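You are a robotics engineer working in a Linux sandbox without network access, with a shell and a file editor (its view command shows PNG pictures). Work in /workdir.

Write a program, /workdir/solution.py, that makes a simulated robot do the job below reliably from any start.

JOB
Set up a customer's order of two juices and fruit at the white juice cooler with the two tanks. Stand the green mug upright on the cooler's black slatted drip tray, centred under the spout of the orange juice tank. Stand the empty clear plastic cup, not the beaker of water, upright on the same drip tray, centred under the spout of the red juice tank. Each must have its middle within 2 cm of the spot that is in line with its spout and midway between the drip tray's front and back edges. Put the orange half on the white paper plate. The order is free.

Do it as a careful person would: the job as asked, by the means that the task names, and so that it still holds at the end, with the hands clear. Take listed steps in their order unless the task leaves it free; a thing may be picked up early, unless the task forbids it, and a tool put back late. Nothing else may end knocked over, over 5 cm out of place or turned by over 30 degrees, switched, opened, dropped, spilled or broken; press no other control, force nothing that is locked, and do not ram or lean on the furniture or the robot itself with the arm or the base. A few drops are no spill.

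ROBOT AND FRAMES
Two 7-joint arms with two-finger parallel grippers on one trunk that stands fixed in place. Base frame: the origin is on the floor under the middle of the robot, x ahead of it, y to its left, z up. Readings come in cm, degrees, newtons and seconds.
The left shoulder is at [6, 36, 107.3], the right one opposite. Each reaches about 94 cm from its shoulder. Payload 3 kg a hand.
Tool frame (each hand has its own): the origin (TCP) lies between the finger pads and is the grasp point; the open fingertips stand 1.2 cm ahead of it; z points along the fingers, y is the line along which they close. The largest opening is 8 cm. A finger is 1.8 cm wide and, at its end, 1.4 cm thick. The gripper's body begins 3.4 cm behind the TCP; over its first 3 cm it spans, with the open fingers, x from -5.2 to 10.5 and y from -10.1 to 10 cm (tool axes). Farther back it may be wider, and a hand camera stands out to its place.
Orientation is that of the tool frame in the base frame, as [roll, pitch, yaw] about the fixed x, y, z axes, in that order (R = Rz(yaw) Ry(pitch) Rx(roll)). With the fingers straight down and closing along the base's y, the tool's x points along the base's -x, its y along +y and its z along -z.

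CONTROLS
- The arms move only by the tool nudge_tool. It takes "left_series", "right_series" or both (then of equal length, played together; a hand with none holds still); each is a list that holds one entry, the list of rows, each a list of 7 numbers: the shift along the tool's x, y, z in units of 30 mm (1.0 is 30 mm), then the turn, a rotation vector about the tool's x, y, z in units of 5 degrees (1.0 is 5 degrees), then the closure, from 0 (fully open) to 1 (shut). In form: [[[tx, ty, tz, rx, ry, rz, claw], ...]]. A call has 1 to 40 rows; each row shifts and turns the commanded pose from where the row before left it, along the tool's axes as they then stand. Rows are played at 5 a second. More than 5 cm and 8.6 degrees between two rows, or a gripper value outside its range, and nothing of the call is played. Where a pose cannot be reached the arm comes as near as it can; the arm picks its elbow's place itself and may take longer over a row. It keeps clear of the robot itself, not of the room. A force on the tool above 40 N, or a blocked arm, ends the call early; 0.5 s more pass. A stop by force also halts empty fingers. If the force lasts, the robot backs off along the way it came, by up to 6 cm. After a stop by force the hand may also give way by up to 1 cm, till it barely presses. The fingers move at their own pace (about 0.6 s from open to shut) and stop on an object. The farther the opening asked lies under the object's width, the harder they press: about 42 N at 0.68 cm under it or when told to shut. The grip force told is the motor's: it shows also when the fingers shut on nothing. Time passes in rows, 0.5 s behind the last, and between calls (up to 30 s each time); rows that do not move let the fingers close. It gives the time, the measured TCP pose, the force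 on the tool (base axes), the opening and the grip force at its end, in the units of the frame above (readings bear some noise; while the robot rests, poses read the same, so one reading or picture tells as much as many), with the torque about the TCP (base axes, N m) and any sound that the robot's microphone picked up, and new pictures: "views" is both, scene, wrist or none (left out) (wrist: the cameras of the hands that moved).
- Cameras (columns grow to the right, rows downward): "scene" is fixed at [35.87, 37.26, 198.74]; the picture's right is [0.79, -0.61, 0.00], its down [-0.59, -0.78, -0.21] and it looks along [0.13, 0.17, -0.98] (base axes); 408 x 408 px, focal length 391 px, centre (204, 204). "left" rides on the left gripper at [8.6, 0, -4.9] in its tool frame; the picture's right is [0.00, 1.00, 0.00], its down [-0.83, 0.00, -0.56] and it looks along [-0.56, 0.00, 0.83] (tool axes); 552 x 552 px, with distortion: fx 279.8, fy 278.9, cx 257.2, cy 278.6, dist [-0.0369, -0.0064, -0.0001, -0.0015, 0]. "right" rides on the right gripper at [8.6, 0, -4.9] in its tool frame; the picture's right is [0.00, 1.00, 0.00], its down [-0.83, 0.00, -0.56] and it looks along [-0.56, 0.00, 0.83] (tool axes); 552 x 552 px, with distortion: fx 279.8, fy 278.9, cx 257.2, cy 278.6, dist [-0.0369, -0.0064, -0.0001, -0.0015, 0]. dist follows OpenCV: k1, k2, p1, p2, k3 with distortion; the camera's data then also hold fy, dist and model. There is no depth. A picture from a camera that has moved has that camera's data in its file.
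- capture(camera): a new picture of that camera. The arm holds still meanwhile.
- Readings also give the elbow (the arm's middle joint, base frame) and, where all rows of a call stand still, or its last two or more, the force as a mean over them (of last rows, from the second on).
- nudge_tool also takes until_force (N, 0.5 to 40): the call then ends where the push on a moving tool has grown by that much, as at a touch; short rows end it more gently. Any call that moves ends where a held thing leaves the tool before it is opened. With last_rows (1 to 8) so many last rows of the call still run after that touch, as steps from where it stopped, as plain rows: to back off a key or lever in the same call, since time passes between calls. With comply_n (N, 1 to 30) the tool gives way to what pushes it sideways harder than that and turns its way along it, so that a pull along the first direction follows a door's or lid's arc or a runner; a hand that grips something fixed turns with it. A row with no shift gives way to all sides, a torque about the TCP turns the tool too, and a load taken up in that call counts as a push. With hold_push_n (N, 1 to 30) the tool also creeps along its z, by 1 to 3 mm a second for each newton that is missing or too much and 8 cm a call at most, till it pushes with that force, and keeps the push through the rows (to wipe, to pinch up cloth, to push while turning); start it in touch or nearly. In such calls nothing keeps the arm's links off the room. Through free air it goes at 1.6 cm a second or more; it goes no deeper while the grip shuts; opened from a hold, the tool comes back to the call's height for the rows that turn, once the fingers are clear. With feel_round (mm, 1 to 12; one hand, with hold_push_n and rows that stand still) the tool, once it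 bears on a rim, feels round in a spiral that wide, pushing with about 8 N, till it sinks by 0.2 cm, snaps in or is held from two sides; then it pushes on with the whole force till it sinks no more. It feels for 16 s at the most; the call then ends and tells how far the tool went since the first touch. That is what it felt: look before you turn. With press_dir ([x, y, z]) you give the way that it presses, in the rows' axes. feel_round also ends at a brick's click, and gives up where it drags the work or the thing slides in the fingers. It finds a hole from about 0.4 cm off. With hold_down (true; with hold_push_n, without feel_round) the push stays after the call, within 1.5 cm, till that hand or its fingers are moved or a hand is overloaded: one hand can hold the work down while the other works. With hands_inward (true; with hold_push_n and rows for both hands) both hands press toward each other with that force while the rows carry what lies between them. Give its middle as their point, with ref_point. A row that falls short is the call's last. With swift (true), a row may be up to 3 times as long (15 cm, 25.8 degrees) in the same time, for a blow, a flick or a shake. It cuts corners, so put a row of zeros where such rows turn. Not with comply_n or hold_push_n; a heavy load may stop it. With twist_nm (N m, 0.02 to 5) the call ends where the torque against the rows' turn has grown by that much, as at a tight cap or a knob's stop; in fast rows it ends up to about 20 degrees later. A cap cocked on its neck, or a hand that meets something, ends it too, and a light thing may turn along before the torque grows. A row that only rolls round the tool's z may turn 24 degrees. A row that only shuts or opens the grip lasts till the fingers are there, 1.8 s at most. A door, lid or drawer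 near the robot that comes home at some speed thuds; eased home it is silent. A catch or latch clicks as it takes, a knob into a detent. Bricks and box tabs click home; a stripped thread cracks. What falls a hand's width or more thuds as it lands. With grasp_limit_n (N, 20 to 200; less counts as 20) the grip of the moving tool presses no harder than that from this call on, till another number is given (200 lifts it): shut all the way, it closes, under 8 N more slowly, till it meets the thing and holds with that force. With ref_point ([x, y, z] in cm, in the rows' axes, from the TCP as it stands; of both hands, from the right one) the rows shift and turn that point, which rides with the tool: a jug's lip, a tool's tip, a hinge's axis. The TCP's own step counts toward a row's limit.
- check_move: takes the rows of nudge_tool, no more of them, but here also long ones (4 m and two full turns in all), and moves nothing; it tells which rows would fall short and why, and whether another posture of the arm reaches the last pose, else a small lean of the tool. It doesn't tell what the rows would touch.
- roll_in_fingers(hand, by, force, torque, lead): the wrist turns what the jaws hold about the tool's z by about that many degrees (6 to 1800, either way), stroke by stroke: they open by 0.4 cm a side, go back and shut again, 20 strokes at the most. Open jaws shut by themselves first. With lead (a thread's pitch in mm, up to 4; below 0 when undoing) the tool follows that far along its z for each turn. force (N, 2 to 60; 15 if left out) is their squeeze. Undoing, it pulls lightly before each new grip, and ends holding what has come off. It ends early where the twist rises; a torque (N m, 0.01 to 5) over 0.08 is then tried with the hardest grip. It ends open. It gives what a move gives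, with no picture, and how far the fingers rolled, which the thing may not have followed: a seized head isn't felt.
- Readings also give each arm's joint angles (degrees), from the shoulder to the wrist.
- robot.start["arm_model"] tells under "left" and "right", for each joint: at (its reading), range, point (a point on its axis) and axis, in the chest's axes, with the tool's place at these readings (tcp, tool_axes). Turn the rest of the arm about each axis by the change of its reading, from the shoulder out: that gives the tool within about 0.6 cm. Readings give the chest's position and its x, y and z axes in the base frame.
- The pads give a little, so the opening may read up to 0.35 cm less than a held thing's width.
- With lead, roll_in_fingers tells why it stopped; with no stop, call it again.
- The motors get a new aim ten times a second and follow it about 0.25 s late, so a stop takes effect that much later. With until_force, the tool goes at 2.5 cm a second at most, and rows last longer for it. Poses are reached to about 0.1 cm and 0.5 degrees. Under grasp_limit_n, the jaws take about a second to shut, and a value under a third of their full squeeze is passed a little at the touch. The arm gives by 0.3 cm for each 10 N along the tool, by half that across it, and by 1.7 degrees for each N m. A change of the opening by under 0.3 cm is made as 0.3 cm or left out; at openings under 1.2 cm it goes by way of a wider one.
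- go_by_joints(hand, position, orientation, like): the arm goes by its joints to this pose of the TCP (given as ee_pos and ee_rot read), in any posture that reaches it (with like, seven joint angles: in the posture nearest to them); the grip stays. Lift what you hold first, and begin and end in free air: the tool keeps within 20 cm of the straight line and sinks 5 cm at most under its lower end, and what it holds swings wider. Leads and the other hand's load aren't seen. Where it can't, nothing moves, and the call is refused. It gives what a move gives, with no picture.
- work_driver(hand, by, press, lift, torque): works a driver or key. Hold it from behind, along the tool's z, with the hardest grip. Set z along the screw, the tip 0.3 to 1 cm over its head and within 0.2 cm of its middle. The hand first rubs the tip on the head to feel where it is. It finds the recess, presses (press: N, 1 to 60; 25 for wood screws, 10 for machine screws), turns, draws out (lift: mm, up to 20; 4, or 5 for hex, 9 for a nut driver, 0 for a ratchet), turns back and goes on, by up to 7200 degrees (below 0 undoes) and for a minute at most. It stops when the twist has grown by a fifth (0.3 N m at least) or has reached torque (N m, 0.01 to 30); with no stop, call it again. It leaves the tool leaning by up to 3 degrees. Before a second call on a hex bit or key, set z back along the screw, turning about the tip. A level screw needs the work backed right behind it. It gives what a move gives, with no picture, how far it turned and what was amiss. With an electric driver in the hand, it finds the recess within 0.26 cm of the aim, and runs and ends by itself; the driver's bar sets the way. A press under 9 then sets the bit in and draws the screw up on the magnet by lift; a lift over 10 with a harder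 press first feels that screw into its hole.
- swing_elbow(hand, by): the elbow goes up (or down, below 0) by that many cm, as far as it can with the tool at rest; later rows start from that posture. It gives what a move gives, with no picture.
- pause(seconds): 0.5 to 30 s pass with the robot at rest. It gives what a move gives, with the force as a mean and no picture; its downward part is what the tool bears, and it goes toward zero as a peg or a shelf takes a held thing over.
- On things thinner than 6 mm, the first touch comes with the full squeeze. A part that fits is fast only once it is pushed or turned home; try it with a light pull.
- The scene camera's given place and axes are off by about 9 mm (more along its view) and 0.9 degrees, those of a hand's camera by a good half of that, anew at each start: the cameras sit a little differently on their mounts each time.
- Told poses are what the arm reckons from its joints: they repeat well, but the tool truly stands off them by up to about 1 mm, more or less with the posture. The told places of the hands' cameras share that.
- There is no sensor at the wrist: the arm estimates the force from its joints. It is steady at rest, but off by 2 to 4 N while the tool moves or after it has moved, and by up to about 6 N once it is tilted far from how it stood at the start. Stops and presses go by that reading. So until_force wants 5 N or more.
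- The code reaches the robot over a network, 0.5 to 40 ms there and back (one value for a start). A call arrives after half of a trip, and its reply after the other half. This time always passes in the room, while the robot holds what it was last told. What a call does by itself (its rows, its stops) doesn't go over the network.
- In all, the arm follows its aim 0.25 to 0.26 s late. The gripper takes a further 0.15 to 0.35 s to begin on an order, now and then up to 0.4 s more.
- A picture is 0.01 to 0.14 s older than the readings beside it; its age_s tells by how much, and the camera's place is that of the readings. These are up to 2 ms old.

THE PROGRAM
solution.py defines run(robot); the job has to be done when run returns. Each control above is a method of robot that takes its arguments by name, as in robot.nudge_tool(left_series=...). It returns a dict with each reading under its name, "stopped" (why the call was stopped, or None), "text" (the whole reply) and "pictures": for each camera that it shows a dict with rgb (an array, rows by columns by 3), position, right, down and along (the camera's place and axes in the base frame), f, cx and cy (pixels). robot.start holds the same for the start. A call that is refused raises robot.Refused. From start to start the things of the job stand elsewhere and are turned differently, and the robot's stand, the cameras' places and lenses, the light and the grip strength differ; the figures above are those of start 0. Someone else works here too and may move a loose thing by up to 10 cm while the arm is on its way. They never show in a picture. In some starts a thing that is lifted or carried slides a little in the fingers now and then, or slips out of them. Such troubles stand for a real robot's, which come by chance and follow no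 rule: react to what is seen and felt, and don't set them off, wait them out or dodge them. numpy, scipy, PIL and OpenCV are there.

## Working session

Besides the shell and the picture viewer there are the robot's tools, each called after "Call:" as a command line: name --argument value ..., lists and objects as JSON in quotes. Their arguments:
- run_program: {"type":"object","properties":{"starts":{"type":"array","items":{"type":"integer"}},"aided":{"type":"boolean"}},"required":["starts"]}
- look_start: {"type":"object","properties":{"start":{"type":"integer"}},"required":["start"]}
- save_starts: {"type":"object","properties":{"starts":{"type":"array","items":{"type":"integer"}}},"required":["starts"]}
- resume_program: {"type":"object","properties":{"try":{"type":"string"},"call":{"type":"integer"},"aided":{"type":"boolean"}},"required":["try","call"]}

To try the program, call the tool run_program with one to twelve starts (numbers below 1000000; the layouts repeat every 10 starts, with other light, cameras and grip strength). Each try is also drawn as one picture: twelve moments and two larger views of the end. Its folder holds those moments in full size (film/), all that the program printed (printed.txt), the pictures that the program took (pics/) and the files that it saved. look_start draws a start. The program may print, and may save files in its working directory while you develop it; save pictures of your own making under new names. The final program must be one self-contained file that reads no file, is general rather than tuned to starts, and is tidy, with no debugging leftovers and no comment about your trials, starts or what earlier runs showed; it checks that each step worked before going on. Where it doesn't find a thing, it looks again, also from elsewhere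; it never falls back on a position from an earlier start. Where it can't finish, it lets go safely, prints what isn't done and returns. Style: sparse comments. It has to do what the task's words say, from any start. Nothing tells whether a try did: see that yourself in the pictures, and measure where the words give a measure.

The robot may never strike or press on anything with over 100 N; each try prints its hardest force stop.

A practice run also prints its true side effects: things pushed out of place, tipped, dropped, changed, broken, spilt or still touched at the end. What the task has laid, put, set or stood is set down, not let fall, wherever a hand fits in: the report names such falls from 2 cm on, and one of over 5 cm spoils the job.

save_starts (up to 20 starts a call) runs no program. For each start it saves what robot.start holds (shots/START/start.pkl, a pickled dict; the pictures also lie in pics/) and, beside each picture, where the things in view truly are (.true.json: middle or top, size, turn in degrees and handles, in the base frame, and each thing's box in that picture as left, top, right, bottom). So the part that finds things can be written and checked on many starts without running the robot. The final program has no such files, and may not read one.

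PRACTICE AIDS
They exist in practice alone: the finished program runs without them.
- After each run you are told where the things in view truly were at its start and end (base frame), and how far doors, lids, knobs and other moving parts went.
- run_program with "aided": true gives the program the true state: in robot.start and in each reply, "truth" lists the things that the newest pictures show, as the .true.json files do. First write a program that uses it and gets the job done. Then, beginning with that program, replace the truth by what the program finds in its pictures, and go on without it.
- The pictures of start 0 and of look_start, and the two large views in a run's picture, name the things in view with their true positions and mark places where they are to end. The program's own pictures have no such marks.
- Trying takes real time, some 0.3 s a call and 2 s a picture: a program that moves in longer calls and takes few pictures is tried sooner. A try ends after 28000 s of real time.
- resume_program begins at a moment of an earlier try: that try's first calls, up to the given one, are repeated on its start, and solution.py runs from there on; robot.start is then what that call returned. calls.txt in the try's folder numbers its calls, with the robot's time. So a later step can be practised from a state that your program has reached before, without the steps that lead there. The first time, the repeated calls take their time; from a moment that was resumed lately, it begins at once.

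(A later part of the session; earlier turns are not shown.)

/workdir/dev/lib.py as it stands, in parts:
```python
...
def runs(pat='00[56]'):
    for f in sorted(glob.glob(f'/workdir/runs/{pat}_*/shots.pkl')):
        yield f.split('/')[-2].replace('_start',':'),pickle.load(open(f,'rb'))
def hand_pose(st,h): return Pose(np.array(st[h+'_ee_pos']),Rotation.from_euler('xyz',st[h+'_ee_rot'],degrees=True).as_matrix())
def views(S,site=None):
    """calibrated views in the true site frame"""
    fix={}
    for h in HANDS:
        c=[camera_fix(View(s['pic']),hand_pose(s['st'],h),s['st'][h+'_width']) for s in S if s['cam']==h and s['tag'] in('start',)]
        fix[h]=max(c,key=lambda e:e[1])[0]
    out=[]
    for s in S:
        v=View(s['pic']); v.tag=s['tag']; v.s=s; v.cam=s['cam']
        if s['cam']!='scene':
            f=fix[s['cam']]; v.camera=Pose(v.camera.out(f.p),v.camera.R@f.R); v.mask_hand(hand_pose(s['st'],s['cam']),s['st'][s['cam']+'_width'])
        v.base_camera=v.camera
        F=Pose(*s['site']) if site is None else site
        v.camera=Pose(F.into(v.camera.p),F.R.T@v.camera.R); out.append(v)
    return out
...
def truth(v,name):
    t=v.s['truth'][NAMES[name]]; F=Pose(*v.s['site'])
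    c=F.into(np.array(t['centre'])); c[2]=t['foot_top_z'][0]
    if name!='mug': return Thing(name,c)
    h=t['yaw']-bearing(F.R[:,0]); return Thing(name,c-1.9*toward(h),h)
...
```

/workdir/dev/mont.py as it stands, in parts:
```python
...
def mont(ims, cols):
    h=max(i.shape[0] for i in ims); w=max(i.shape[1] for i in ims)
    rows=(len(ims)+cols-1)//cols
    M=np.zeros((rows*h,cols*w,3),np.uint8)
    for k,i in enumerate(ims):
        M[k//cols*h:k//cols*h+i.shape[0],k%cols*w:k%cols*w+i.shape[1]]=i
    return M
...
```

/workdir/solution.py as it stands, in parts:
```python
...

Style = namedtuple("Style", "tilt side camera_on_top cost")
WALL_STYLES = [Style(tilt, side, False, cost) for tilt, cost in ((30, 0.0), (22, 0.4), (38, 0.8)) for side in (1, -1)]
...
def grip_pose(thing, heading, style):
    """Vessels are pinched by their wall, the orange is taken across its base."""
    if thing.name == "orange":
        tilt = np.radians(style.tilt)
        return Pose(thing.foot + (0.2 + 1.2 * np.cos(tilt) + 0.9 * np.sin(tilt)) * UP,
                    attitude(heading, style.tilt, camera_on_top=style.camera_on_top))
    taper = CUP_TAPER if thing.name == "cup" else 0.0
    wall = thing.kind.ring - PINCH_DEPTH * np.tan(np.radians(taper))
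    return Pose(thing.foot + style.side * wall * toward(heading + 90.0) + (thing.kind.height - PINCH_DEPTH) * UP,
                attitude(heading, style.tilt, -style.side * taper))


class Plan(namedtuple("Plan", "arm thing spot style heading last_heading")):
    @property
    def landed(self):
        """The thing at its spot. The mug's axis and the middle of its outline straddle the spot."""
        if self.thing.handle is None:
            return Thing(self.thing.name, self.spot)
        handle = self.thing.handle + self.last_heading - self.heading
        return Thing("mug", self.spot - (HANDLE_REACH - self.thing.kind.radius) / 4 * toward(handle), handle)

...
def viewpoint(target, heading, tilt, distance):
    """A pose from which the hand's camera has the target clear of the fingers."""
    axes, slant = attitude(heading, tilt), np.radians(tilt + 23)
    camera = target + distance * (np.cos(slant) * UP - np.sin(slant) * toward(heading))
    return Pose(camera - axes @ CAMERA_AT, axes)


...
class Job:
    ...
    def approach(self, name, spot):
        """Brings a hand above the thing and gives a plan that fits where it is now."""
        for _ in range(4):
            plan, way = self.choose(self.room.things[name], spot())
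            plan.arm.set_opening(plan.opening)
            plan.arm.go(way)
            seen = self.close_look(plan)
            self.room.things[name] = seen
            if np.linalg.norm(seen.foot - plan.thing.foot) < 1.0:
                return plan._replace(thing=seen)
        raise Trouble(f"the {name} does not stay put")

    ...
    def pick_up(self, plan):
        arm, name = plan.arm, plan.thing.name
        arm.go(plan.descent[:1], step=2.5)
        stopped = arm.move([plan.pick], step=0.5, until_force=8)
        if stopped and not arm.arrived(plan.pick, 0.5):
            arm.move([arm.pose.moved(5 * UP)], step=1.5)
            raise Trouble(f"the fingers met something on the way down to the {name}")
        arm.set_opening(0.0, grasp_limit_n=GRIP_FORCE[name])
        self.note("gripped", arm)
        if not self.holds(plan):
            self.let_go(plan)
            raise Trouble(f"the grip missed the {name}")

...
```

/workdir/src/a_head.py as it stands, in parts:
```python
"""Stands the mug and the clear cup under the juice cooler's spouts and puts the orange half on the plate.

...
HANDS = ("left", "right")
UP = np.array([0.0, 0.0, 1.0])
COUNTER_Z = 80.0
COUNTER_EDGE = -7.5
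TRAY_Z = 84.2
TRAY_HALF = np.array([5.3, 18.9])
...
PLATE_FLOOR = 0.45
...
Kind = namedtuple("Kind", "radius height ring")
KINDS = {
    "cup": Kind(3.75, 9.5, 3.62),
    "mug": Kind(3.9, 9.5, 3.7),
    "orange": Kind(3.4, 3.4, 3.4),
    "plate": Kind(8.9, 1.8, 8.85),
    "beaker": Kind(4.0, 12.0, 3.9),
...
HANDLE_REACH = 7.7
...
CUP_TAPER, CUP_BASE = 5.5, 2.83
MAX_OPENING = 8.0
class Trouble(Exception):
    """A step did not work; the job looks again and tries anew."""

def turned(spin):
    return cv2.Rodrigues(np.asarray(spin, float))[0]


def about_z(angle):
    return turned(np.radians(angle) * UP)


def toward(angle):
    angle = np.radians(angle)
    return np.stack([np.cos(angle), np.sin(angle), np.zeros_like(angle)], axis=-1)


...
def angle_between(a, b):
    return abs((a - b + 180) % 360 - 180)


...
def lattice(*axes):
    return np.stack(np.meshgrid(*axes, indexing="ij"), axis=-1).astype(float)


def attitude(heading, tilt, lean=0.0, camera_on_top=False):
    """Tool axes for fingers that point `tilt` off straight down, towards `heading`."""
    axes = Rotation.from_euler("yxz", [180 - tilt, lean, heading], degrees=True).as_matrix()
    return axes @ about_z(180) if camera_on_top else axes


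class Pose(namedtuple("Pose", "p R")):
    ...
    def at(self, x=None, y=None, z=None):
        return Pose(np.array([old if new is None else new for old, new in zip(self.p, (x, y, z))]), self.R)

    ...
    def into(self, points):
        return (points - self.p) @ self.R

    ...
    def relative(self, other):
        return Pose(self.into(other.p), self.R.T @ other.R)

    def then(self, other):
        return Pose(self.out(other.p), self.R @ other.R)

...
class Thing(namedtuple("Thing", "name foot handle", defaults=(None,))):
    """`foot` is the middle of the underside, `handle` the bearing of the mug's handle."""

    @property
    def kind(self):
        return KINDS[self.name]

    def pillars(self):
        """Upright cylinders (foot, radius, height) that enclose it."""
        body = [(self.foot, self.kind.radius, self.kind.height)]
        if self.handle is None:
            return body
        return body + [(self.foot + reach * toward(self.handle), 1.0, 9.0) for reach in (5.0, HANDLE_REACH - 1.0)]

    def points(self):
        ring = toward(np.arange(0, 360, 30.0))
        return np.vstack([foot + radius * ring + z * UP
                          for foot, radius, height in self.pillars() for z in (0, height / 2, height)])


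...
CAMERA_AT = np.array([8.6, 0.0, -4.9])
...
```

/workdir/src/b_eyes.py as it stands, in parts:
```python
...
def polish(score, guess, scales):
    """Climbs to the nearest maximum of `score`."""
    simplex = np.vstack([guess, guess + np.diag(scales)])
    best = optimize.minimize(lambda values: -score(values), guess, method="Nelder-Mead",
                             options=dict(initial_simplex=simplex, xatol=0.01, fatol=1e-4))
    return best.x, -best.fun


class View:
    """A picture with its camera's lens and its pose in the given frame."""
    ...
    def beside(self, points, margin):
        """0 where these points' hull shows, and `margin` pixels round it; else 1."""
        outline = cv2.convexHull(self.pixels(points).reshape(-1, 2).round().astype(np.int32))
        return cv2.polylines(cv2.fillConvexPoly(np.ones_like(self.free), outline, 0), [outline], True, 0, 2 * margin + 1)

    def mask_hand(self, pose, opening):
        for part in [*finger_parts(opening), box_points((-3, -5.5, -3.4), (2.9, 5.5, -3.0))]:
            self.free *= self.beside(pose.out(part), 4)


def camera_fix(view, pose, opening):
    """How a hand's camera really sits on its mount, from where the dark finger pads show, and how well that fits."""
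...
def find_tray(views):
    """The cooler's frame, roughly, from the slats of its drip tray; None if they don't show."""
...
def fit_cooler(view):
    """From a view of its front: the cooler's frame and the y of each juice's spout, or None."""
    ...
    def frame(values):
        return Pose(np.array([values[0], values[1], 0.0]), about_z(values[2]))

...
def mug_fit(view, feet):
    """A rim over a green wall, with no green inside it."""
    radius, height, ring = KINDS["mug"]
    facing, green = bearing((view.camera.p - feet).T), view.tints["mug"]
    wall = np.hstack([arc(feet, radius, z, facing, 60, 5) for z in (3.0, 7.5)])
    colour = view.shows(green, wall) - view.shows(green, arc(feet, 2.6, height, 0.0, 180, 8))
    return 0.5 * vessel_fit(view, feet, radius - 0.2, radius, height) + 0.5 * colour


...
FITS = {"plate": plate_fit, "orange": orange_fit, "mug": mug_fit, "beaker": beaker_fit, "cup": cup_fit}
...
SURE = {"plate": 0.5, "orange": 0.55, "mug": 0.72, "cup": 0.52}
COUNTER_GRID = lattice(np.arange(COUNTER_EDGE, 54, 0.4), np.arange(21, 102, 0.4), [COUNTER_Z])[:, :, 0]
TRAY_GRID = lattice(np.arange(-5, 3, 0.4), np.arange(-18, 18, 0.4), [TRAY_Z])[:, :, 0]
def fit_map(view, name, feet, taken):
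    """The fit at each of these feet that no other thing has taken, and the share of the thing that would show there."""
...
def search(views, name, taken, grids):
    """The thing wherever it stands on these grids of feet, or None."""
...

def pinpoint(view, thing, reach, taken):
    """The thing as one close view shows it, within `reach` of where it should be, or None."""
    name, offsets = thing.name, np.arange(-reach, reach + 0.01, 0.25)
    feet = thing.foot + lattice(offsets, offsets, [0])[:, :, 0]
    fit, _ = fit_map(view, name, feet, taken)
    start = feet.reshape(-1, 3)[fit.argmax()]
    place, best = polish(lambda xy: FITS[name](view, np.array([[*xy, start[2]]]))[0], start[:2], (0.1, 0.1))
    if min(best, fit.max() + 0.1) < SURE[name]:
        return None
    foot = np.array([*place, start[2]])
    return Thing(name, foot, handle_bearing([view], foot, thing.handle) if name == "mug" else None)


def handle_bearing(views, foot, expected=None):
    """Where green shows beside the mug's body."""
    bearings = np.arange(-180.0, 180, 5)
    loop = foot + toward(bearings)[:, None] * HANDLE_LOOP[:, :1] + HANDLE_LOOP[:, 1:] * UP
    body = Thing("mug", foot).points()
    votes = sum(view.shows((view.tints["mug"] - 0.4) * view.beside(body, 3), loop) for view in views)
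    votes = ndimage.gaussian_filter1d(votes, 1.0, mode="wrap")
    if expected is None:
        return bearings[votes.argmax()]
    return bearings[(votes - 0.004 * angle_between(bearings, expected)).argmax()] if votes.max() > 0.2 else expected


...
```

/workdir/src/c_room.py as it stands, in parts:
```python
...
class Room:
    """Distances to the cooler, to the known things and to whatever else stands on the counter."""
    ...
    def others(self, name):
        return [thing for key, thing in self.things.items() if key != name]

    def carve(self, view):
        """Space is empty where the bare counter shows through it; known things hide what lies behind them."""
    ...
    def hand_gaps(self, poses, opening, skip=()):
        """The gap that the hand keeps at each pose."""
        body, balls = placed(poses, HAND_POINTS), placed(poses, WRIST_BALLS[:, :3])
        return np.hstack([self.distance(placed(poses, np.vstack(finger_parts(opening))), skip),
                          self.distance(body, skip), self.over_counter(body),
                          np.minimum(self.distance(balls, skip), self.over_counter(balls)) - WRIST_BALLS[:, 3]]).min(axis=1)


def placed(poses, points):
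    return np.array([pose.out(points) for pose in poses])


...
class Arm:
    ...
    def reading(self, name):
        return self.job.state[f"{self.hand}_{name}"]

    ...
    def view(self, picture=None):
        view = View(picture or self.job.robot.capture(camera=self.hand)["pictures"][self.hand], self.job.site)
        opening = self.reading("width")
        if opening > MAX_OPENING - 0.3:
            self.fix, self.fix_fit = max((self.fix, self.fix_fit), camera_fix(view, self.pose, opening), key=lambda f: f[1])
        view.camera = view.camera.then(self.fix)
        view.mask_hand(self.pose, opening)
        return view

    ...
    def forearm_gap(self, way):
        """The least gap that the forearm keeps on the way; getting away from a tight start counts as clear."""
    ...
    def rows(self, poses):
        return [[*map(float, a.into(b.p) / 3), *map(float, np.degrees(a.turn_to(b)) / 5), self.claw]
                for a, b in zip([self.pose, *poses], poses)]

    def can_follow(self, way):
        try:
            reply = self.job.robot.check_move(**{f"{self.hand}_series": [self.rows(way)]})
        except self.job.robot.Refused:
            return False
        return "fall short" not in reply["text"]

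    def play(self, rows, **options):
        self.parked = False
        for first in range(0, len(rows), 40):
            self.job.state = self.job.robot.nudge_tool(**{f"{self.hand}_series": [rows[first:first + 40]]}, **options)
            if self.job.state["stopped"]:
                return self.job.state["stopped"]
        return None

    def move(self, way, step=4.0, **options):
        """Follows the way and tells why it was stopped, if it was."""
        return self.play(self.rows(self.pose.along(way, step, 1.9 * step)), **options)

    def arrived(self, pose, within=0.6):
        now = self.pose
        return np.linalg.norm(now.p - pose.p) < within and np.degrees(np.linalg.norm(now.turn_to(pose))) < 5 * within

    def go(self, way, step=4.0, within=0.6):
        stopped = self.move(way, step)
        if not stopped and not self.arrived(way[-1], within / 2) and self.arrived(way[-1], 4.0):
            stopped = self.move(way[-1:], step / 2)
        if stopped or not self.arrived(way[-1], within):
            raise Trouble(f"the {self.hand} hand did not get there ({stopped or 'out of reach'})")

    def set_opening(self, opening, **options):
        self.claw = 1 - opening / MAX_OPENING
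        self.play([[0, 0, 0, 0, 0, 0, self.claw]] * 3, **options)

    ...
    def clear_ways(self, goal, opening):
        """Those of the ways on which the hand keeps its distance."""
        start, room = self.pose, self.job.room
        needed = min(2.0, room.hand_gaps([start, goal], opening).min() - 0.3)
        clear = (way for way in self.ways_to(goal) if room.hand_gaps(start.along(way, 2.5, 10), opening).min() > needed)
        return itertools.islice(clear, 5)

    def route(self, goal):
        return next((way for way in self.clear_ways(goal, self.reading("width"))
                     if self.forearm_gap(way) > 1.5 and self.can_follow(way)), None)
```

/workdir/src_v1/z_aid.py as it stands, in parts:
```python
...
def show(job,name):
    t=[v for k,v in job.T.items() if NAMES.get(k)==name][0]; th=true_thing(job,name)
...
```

```bash
cd /workdir && cat > src/d_job.py <<'EOF'


# ---------------------------------------------------------------- choosing grips

Style = namedtuple("Style", "tilt side camera_on_top cost")
WALL_STYLES = [Style(tilt, side, False, cost) for tilt, cost in ((30, 0.0), (22, 0.4), (38, 0.8)) for side in (1, -1)]
DOME_STYLES = [Style(0, 0, False, 0.0), Style(18, 0, False, 0.3), Style(25, 0, True, 0.6), Style(40, 0, True, 0.9)]
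PINCH_DEPTH = 1.6
PINCH_RADIUS = {"cup": 3.3, "mug": 3.5}
APPROACH_OPENING = {"cup": 3.6, "mug": 3.6, "orange": MAX_OPENING}
HELD_WIDTH = {"cup": (0.12, 1.6), "mug": (0.12, 1.6), "orange": (4.5, 7.5)}
GRIP_FORCE = {"cup": 20, "mug": 200, "orange": 20}
JUST_ABOVE = 4.5 * UP


def grip_pose(thing, heading, style):
    """Vessels are pinched by their wall, the orange is taken across its base."""
    if thing.name == "orange":
        tilt = np.radians(style.tilt)
        return Pose(thing.foot + (0.2 + 1.2 * np.cos(tilt) + 0.9 * np.sin(tilt)) * UP,
                    attitude(heading, style.tilt, camera_on_top=style.camera_on_top))
    wall = style.side * PINCH_RADIUS[thing.name] * toward(heading + 90.0)
    return Pose(thing.foot + wall + (thing.kind.height - PINCH_DEPTH) * UP,
                attitude(heading, style.tilt, -style.side * CUP_TAPER * (thing.name == "cup")))


def detours(start, end):
    """Lines over the counter from start to end; the short ones that stay over the top come first."""
    middle, sideways = (start + end) / 2, toward(np.arange(0.0, 360, 90))[:, :2]
    lines = []
    for lead in [[start], *([start, start + 4 * way] for way in sideways)]:
        bends = [[], *([middle + far * way] for far in (5, 10) for way in sideways)]
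        bends += [[(lane, y), (lane, end[1])] for lane in end[0] - np.array([0, 3, 6, 10.5]) for y in (lead[-1][1], middle[1])]
        lines += [np.array([*lead, *bend, end]) for bend in bends]
    return sorted(lines, key=lambda line: np.linalg.norm(np.diff(line, axis=0), axis=1).sum()
                  + 10 * np.maximum(COUNTER_EDGE + 3 - line[:, 0], 0).sum())


class Plan(namedtuple("Plan", "arm thing spot style heading last_heading")):
    @property
    def landed(self):
        """The thing at its spot. The mug's axis and the middle of its outline straddle the spot."""
        if self.thing.handle is None:
            return Thing(self.thing.name, self.spot)
        mug = Thing("mug", self.spot, self.thing.handle + self.last_heading - self.heading)
        return mug._replace(foot=self.spot - (mug.middle - mug.foot) / 2)

    @property
    def pick(self):
        return grip_pose(self.thing, self.heading, self.style)

    @property
    def place(self):
        return grip_pose(self.landed, self.last_heading, self.style)

    @property
    def hover(self):
        pick = self.pick
        if self.thing.name == "orange":
            return pick.moved(3 * UP - 10 * pick.R[:, 2])
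        return pick.moved(11 * UP - 2 * toward(self.heading))

    @property
    def descent(self):
        return [self.pick.moved(JUST_ABOVE), self.pick]

    @property
    def opening(self):
        return APPROACH_OPENING[self.thing.name]

    def carry_along(self, line, lift):
        """The hand's poses for a load that follows the line `lift` over what lies under it; None if it isn't clear."""
        room, name, foot = self.arm.job.room, self.thing.name, self.thing.foot
        marks = np.r_[0, np.cumsum(np.linalg.norm(np.diff(line, axis=0), axis=1))] + 1e-6 * np.arange(len(line))
        gone = np.linspace(0, marks[-1], 2 + int(marks[-1] / 1.5))
        turn = (self.last_heading - self.heading) / marks[-1]
        frames = [Pose(np.array([np.interp(s, marks, line[:, 0]), np.interp(s, marks, line[:, 1]), 0]), about_z(turn * s))
                  for s in gone]
        load = placed(frames, self.thing.points() - foot)
        ground = np.where((np.abs(load[..., :2]) < TRAY_HALF + 2).all(axis=2).any(axis=1), TRAY_Z, COUNTER_Z)
        ground[[0, -1]] = np.maximum(ground[[0, -1]], (foot[2], self.spot[2]))
        heights = (ground - 2 * np.abs(gone - gone[:, None])).max(axis=1) + lift

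        def enough(gaps):
            return (gaps > np.minimum(1.0, np.minimum(gaps[0] + gone / 4, gaps[-1] + gone[::-1] / 4) - 0.15)).all()

        sag = 0.0 if name == "orange" else 1.5
        if not enough(room.distance(load + (heights - sag)[:, None, None] * UP, [name]).min(axis=1)):
            return None
        way = [frame.at(z=z).then(self.pick.moved(-foot)) for frame, z in zip(frames, heights)]
        gaps = room.hand_gaps(way, HELD_WIDTH[name][1] - 0.8, [name])
        return way if gaps.min() > 0.3 and enough(gaps) and min(map(self.arm.ease, way)) > 0 else None

    def carry(self):
        lines = detours(self.thing.foot[:2], self.landed.foot[:2])
        return next(filter(None, (self.carry_along(line, lift) for lift in (3.0, 6.0) for line in lines)), None)


def scored_plans(arm, thing, spot):
    """Grips that can take the thing and set it down at the spot, as (cost, plan)."""
    room, skip, headings = arm.job.room, [thing.name], np.arange(-90.0, 91, 15)
    for style in DOME_STYLES if thing.name == "orange" else WALL_STYLES:
        at_spot = {}
        for heading in headings:
            plan = Plan(arm, thing, spot, style, heading, heading)
            if thing.handle is not None and angle_between(thing.handle, heading + 90 * style.side) < 60:
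                continue
            ease = min(arm.ease(plan.pick), arm.ease(plan.hover))
            gap = ease > 0 and room.hand_gaps([plan.hover, *plan.descent], plan.opening, skip).min()
            if gap < 0.3:
                continue
            for last_heading in headings[np.abs(headings - heading) <= 60]:
                plan = plan._replace(last_heading=last_heading)
                if last_heading not in at_spot:
                    poses = [plan.place, plan.place.moved(JUST_ABOVE)]
                    at_spot[last_heading] = arm.ease(plan.place), room.hand_gaps(poses, plan.opening, skip + ["plate"]).min()
                last_ease, last_gap = at_spot[last_heading]
                if last_ease > 0 and last_gap > 0.5:
                    last_gap = min(last_gap, room.distance(plan.landed.points() + 3 * UP, skip + ["plate"]).min())
                if last_ease > 0 and last_gap > 0.5:
                    roomy = 2 * np.log(min(gap, 4.0) * min(last_gap, 2.0)) + np.log((min(ease, 8) + 0.3) * (min(last_ease, 8) + 0.3))
                    yield style.cost + 0.006 * (abs(last_heading - heading) + abs(last_heading)) - roomy, plan


def viewpoint(target, heading, tilt, distance):
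    """A pose from which the hand's camera has the target clear of the fingers."""
    axes, slant = attitude(heading, tilt), np.radians(tilt + 23)
    camera = target + distance * (np.cos(slant) * UP - np.sin(slant) * toward(heading))
    return Pose(camera - axes @ CAMERA_AT, axes)


# ---------------------------------------------------------------- the job

ORDER = {"cup": "red", "mug": "orange", "orange": None}
SURVEYS = ([(6, 34, -15), (28, 50, 20), (14, 68, 0), (28, 62, -30)],
           [(4, 34, -50), (4, 44, 30), (0, 0, 0), (38, 58, 0), (8, 88, 15)])
RESTS = ((32, 68, 118, 20), (15, 78, 118, 45), (38, 52, 120, 0), (0, 80, 122, 70))
TOLERANCE = {"cup": 1.2, "mug": 1.55, "orange": 4.0}


class Job:
    def __init__(self, robot):
        self.robot = robot
        self.state = robot.start
        self.site = Pose(np.zeros(3), np.eye(3))
        self.room = Room()
        self.things = self.room.things
        self.arms = [Arm(self, hand) for hand in HANDS]

    def park(self, arm):
        side = 1 if arm.hand == "left" else -1
        for x, y, z, heading in RESTS:
            pose = self.site.relative(Pose(np.array([x, side * y, z], float), attitude(side * heading, 0)))
            way = not arm.parked and self.room.hand_gaps([pose], MAX_OPENING)[0] > 4 and arm.route(pose)
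            if way:
                arm.go(way, within=3.0)
                arm.parked = True

    def make_room_for(self, arm):
        self.park(self.arms[1 - self.arms.index(arm)])

    def look(self, target, heading, tilts, distance):
        """Takes a hand's camera to about this view of the target; None if neither gets there."""
        options = []
        for arm, turn, tilt, scale in itertools.product(self.arms, (0, -15, 15, -30, 30, -45, 45), tilts, (1, 0.85)):
            pose = viewpoint(np.array(target, float), heading + turn, tilt, distance * scale)
            ease = arm.ease(pose)
            if ease > 1 and self.room.hand_gaps([pose], arm.reading("width"))[0] > 3:
                cost = abs(turn) / 15 + tilts.index(tilt) + 5 * (1 - scale) + 1.5 * arm.parked - 0.3 * min(ease, 10)
                options.append((cost, arm, pose))
        for _, arm, pose in sorted(options, key=lambda option: option[0])[:24]:
            self.make_room_for(arm)
            way = arm.route(pose)
            if way:
                arm.go(way, within=3.0)
                return arm.view()
        return None

    def shift_frame(self, frame, views):
        self.site = self.site.then(frame)
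        for view in views:
            view.camera = frame.relative(view.camera)

    def find_cooler(self):
        """Takes up the cooler's frame, and gives the hand cameras' views that it took on the way."""
        pictures = self.robot.start["pictures"]
        for turn in (35.0, -70.0, None):
            views = [arm.view(pictures.get(arm.hand)) for arm in self.arms]
            scene = pictures.get("scene") or self.robot.capture(camera="scene")["pictures"]["scene"]
            rough = find_tray([View(scene, self.site), *views])
            if rough or turn is None:
                break
            pictures = {}
            for arm in self.arms:
                arm.move([Pose(arm.pose.p + (-7, 0, 3), about_z(turn) @ arm.pose.R)])
        if rough:
            self.shift_frame(rough, views)
            for heading, distance in ((0, 38), (15, 46), (-15, 46)):
                front = self.look((2, 0, 96), heading, (30, 20, 40), distance)
                found = front and fit_cooler(front)
                if found:
                    frame, self.room.spouts = found
                    self.shift_frame(frame, [*views, front])
                    return [*views, front]
        raise Trouble("the juice cooler was not found")

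    def survey(self, earlier=()):
        """Looks over the counter for the things that are not known, and for what else stands there."""
        views = []
        for stations in SURVEYS:
            views += filter(None, [self.look((x, y, COUNTER_Z), heading, (0, 15, 30), 45) for x, y, heading in stations])
            grids = [COUNTER_GRID] if earlier and stations is SURVEYS[0] else [COUNTER_GRID, TRAY_GRID]
            for name in ("plate", "orange", "mug", "cup"):
                found = name not in self.things and search([*earlier, *views], name, self.room.others(name), grids)
                if found:
                    self.things[name] = found
            if all(name in self.things for name in ("plate", *ORDER)):
                break
        for count in range(3 if earlier else 0):
            glass = search(views, "beaker", self.things.values(), [COUNTER_GRID])
            if glass:
                self.things[f"glass {count}"] = glass
        for view in views:
            self.room.carve(view)

    def update(self, name, view, reach=12.0):
        """Notes where the view shows the thing, and tells by how much that differs; None if it doesn't show."""
        known = self.things[name]
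        seen = view and pinpoint(view, known, reach, self.room.others(name))
        if not seen:
            return None
        self.things[name] = seen
        return np.linalg.norm(seen.foot - known.foot)

    def look_for(self, name):
        """Finds a thing anew: near where it should be, or else anywhere."""
        for heading, distance in ((0, 28), (25, 40), (-25, 40)) if name in self.things else ():
            foot = self.things[name].foot
            view = self.look(foot + 3 * UP, heading, (30, 20, 40) if foot[2] > TRAY_Z - 1 else (10, 25, 0), distance)
            if self.update(name, view) is not None:
                return
        self.things.pop(name, None)
        self.survey()

    def spot_for(self, name):
        if name == "orange":
            return self.things["plate"].foot + PLATE_FLOOR * UP
        return np.array([0.0, self.room.spouts[ORDER[name]], TRAY_Z])

    def knows(self, name):
        return name in self.things and (name != "orange" or "plate" in self.things)

    def miss(self, name):
        """How far the thing stands from its spot."""
        if not self.knows(name):
            return np.inf
        thing, spot = self.things[name], self.spot_for(name)
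        return max(np.linalg.norm(point - spot) for point in (thing.foot, thing.middle))

    def choose(self, name):
        """The best plan that an arm can follow from where it is, and the way to its hover pose."""
        order = itertools.count()
        queue = [(cost, next(order), plan, None, None)
                 for arm in self.arms for cost, plan in scored_plans(arm, self.things[name], self.spot_for(name))]
        heapq.heapify(queue)
        tried = []
        while queue:
            cost, _, plan, way, rest = heapq.heappop(queue)
            arm, like = plan.arm, (plan.arm, plan.style.side, plan.style.camera_on_top, plan.heading)
            if way:
                self.make_room_for(arm)
                if arm.can_follow(way + rest):
                    return plan, way
            elif tried.count(like) < 3 and len(tried) < 60:
                tried.append(like)
                carry = plan.carry()
                for way in arm.clear_ways(plan.hover, plan.opening) if carry else ():
                    rest = [*plan.descent, *carry[:-1:1 + len(carry) // 16], carry[-1], plan.place, plan.place.moved(JUST_ABOVE)]
                    gap = min(arm.forearm_gap(way + rest), 3.0)
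                    if gap > 0.8:
                        heapq.heappush(queue, (cost + 3 * np.log(3 / gap), next(order), plan, way, rest))
                    if gap == 3.0:
                        break
        raise Blocked(f"there is no clear way to move the {name}")

    def approach(self, name):
        """Brings a hand just above the thing, and gives a plan that fits where it is now."""
        doubted = False
        for _ in range(6):
            plan, way = self.choose(name)
            arm = plan.arm
            arm.set_opening(plan.opening)
            arm.go(way)
            moved = self.update(name, arm.view())
            if moved is None:
                raise Trouble(f"the {name} is not where it was")
            if moved > 1.0:
                doubted = False
                continue
            plan = plan._replace(thing=self.things[name])
            arm.go(plan.descent[:1], step=2.5)
            seen = pinpoint(arm.view(), plan.thing, 2.0, ())
            if doubted or seen and np.linalg.norm(seen.foot - plan.thing.foot) < 1.0:
                return plan
            doubted = True
            arm.go([plan.hover])
        raise Trouble(f"the {name} does not stay put")

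    def holds(self, plan):
        low, high = HELD_WIDTH[plan.thing.name]
        return low < plan.arm.reading("width") < high

    def pick_up(self, plan):
        arm, name = plan.arm, plan.thing.name
        stopped = arm.move([plan.pick], step=0.5, until_force=8)
        if stopped and not arm.arrived(plan.pick, 0.5):
            self.let_go(plan)
            raise Trouble(f"the fingers met something on the way down to the {name}")
        arm.set_opening(0.0, grasp_limit_n=GRIP_FORCE[name])
        if not self.holds(plan):
            self.let_go(plan)
            raise Trouble(f"the grip missed the {name}")

    def let_go(self, plan):
        plan.arm.set_opening(plan.opening)
        plan.arm.move([plan.arm.pose.moved(JUST_ABOVE)], step=1.0)

    def carry(self, plan, way):
        """Follows the way with the load. If something is in the way, the load is put back."""
        arm, thing = plan.arm, plan.thing
        stopped = arm.move(way[:1], 1.0) or arm.move(way[1:], 2.0)
        if not self.holds(plan):
            x, y, _ = arm.pose.out(plan.pick.into(thing.foot))
            self.things[thing.name] = thing._replace(foot=np.array([x, y, thing.foot[2]]))
            arm.move([arm.pose.moved(2 * UP)], step=1.0)
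            self.let_go(plan)
            raise Trouble(f"the {thing.name} slipped out of the fingers")
        if stopped or not arm.arrived(way[-1], 1.0):
            passed = np.argmin([np.linalg.norm(pose.p - arm.pose.p) for pose in way])
            arm.move(way[max(passed - 1, 0)::-1], 1.5)
            self.set_down(plan, plan.pick)
            raise Trouble(f"the {thing.name} could not be carried through ({stopped or 'out of reach'})")

    def follow_plate(self, plan):
        """With the orange over its spot: goes after the plate if that has been moved meanwhile."""
        for _ in range(3):
            view = plan.arm.view()
            view.free *= view.beside(plan.arm.pose.out(plan.pick.into(plan.thing.points())), 4)
            if (self.update("plate", view) or 0.0) < 2.0:
                break
            onward = plan._replace(thing=plan.landed, spot=self.spot_for("orange"), heading=plan.last_heading)
            way = onward.carry()
            if not way or plan.arm.forearm_gap([*way, onward.place]) < 0.8:
                break
            plan = onward
            self.carry(plan, way)
        return plan

    def set_down(self, plan, pose):
        """Lowers the load until it stands, and lets go."""
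        arm = plan.arm
        for _ in range(4):
            before = arm.pose.p[2]
            stopped = arm.move([pose.moved(-0.7 * UP)], step=0.25, until_force=5)
            if not stopped or arm.pose.p[2] < pose.p[2] + 0.4 or before - arm.pose.p[2] < 0.3:
                break
        self.let_go(plan)

    def transfer(self, name):
        plan = self.approach(name)
        way = plan.carry()
        if not way:
            raise Trouble(f"the way for the {name} is too tight")
        self.pick_up(plan)
        self.carry(plan, way)
        if name == "orange":
            plan = self.follow_plate(plan)
        self.set_down(plan, plan.place)
        self.things[name] = plan.landed
        if self.update(name, plan.arm.view(), 5.0) is None:
            raise Trouble(f"the {name} does not show where it was put")

    def serve(self, name):
        for _ in range(4):
            if not self.knows(name) or self.miss(name) < TOLERANCE[name]:
                return
            try:
                self.transfer(name)
            except Blocked as trouble:
                print(f"Putting off the {name}: {trouble}.")
                return
            except Trouble as trouble:
                print(f"Looking again: {trouble}.")
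                self.look_for(name)

    def work(self):
        self.survey(self.find_cooler())
        for _ in range(4):
            try:
                for name in ORDER:
                    self.serve(name)
                for name in ("plate", "orange", "mug", "cup"):
                    self.look_for(name)
            except Trouble as trouble:
                print(f"Starting over: {trouble}.")
                continue
            if all(self.miss(name) < TOLERANCE[name] for name in ORDER):
                break

    def finish(self):
        for arm in self.arms if self.room.spouts else ():
            try:
                self.park(arm)
            except Trouble as trouble:
                print(f"Could not draw back: {trouble}.")
        for name, juice in ORDER.items():
            place = f"under the {juice} juice's spout" if juice else "on the plate"
            done = self.miss(name) < max(TOLERANCE[name], 2.0)
            print(f"Done: the {name} is {place}." if done else f"Not done: the {name} is not {place}.")


def run(robot):
    job = Job(robot)
    try:
        job.work()
    except Trouble as trouble:
        print(f"Giving up: {trouble}.")
    job.finish()
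EOF
python3 - <<'EOF'
p='/workdir/src/a_head.py'; s=open(p).read()
s=s.replace('''def turned(spin)''','''class Blocked(Trouble):
    """A thing cannot be moved as things stand."""


def turned(spin)''')
s=s.replace('''    def pillars(self):''','''    @property
    def middle(self):
        """The foot of the middle of its outline, handle and all."""
        return self.foot if self.handle is None else self.foot + (HANDLE_REACH - self.kind.radius) / 2 * toward(self.handle)

    def pillars(self):''')
s=s.replace('"cup": Kind(3.75, 9.5, 3.62)','"cup": Kind(3.75, 9.6, 3.63)').replace('"mug": Kind(3.9, 9.5, 3.7)','"mug": Kind(3.9, 9.5, 3.9)')
open(p,'w').write(s)
p='/workdir/src/b_eyes.py'; s=open(p).read()
a=s.index('def pinpoint('); b=s.index('def handle_bearing(')
s=s[:a]+'''def pinpoint(view, thing, reach, taken):
    """The thing as one close view shows it, within `reach` of where it should be, or None."""
    name, offsets = thing.name, np.arange(-reach, reach + 0.01, 0.25)
    around = thing.foot + lattice(offsets, offsets, [0]).reshape(-1, 3)
    on_tray = (np.abs(around[:, :2]) < TRAY_HALF).all(axis=1)
    on_counter = (around[:, 0] > COUNTER_EDGE) & (around[:, 1] > TRAY_HALF[1] + 2)
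    best = (SURE[name], None)
    for feet, z in ((around[on_tray], TRAY_Z), (around[on_counter], COUNTER_Z)):
        feet[:, 2] = z
        fit = fit_map(view, name, feet, taken)[0] if len(feet) else np.zeros(1)
        if fit.max() > best[0] - 0.15:
            place, top = polish(lambda xy: FITS[name](view, np.array([[*xy, z]]))[0], feet[fit.argmax(), :2], (0.1, 0.1))
            if top > best[0]:
                best = top, np.array([*place, z])
    if best[1] is None:
        return None
    return Thing(name, best[1], handle_bearing([view], best[1], thing.handle) if name == "mug" else None)


'''+s[b:]
s=s.replace("    radius, height, ring = KINDS[\"mug\"]\n","    radius, height, _ = KINDS[\"mug\"]\n")
open(p,'w').write(s)
p='/workdir/src/c_room.py'; s=open(p).read()
s=s.replace('''            self.job.state = self.job.robot.nudge_tool(**{f"{self.hand}_series": [rows[first:first + 40]]}, **options)
''','''            try:
                self.job.state = self.job.robot.nudge_tool(**{f"{self.hand}_series": [rows[first:first + 40]]}, **options)
            except self.job.robot.Refused as refusal:
                return str(refusal)
''')
open(p,'w').write(s)
p='/workdir/dev/lib.py'; s=open(p).read()
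a=s.index('def views('); b=s.index('NAMES=')
s=s[:a]+'''I0=Pose(np.zeros(3),np.eye(3))
def views(S):
    """calibrated views in the true site frame"""
    fix={}
    for h in HANDS:
        c=[camera_fix(View(s['pic'],I0),hand_pose(s['st'],h),s['st'][h+'_width']) for s in S if s['cam']==h and s['st'][h+'_width']>7.7][:3]
        fix[h]=max(c,key=lambda e:e[1])[0]
    out=[]
    for s in S:
        F=Pose(*s['site']); v=View(s['pic'],F); v.tag=s['tag']; v.s=s; v.cam=s['cam']
        if s['cam']!='scene':
            v.camera=v.camera.then(fix[s['cam']]); v.hand=F.relative(hand_pose(s['st'],s['cam'])); v.mask_hand(v.hand,s['st'][s['cam']+'_width'])
        out.append(v)
    return out
'''+s[b:]
open(p,'w').write(s)
EOF
cd dev && cat > t16.py <<'EOF'
from lib import *
ims=[]; ROOMS={}
for name,S in runs():
    V=views(S); early=[v for v in V if v.tag in('start','front') and v.cam!='scene']; SV=[v for v in V if v.tag=='survey']
    R=Room(); t=time.time(); out=[]
    for n in("plate","orange","mug","cup"):
        th=search(early+SV,n,R.others(n),[COUNTER_GRID]); R.things[n]=th; out.append(f"{n} {np.linalg.norm(th.foot-truth(SV[0],n).foot):.1f}")
    for k in range(3):
        g=search(SV,'beaker',R.things.values(),[COUNTER_GRID])
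        if g: R.things[f'glass {k}']=g; out.append(str(g.foot[:2].round(0)))
    for v in SV: R.carve(v)
    print(name,*out,R.things['mug'].handle,'%.1fs'%(time.time()-t))
    ROOMS[int(name.split(':')[1])%10]=(R.empty,R.filled,R.hidden,{k:tuple(t) for k,t in R.things.items()},S[0]['site'])
    im=np.zeros((50,64),np.float32)
    for p in R.clutter.data: i,j=int(round((63-p[0])/1.5)),int(round((115.5-p[1])/1.5)); im[i,j]=max(im[i,j],p[2]-79)
    im=cv2.resize(cv2.applyColorMap(np.clip(im*9,0,255).astype(np.uint8),cv2.COLORMAP_JET),(384,300),interpolation=0)
    for th in R.things.values(): cv2.circle(im,(int((116.25-th.foot[1])*4),int((63.75-th.foot[0])*4)),int(th.kind.radius*4),(255,255,255),1)
    cv2.circle(im,(int((116.25-40.8)*4),int((63.75-40.5)*4)),36,(0,0,0),1); cv2.putText(im,name,(150,295),0,.5,(255,255,255)); ims.append(im)
cv2.imwrite('v.png',mont(ims,4)); pickle.dump(ROOMS,open('rooms.pkl','wb'))
EOF
python3 t16.py
```

```text
005:25 plate 0.4 orange 0.7 mug 0.4 cup 0.0 [45. 69.] [34. 82.] [ 1. 97.] -95.0 17.7s
006:30 plate 0.4 orange 0.1 mug 0.4 cup 0.2 [44. 69.] [31. 82.] -95.0 12.7s
006:31 plate 0.1 orange 0.1 mug 0.2 cup 0.1 [44. 69.] [33. 83.] -90.0 16.5s
006:32 plate 0.6 orange 0.2 mug 0.3 cup 0.3 [44. 69.] [34. 83.] -90.0 12.1s
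006:33 plate 0.3 orange 0.3 mug 0.6 cup 0.4 [33. 83.] [ 7. 35.] [13. 93.] -95.0 16.4s
006:34 plate 0.4 orange 0.6 mug 0.9 cup 0.7 [43. 69.] [ 1. 96.] [34. 82.] -90.0 16.4s
006:36 plate 0.1 orange 0.2 mug 0.2 cup 0.4 [44. 69.] [33. 82.] -90.0 15.3s
006:37 plate 0.4 orange 0.5 mug 0.3 cup 0.4 [43. 69.] [31. 82.] [38. 41.] -90.0 15.4s
006:38 plate 0.1 orange 0.1 mug 0.1 cup 0.2 [32. 82.] [43. 69.] [13. 93.] -95.0 12.7s
006:39 plate 0.1 orange 0.1 mug 0.2 cup 0.3 [32. 83.] [44. 69.] -90.0 13.4s
```

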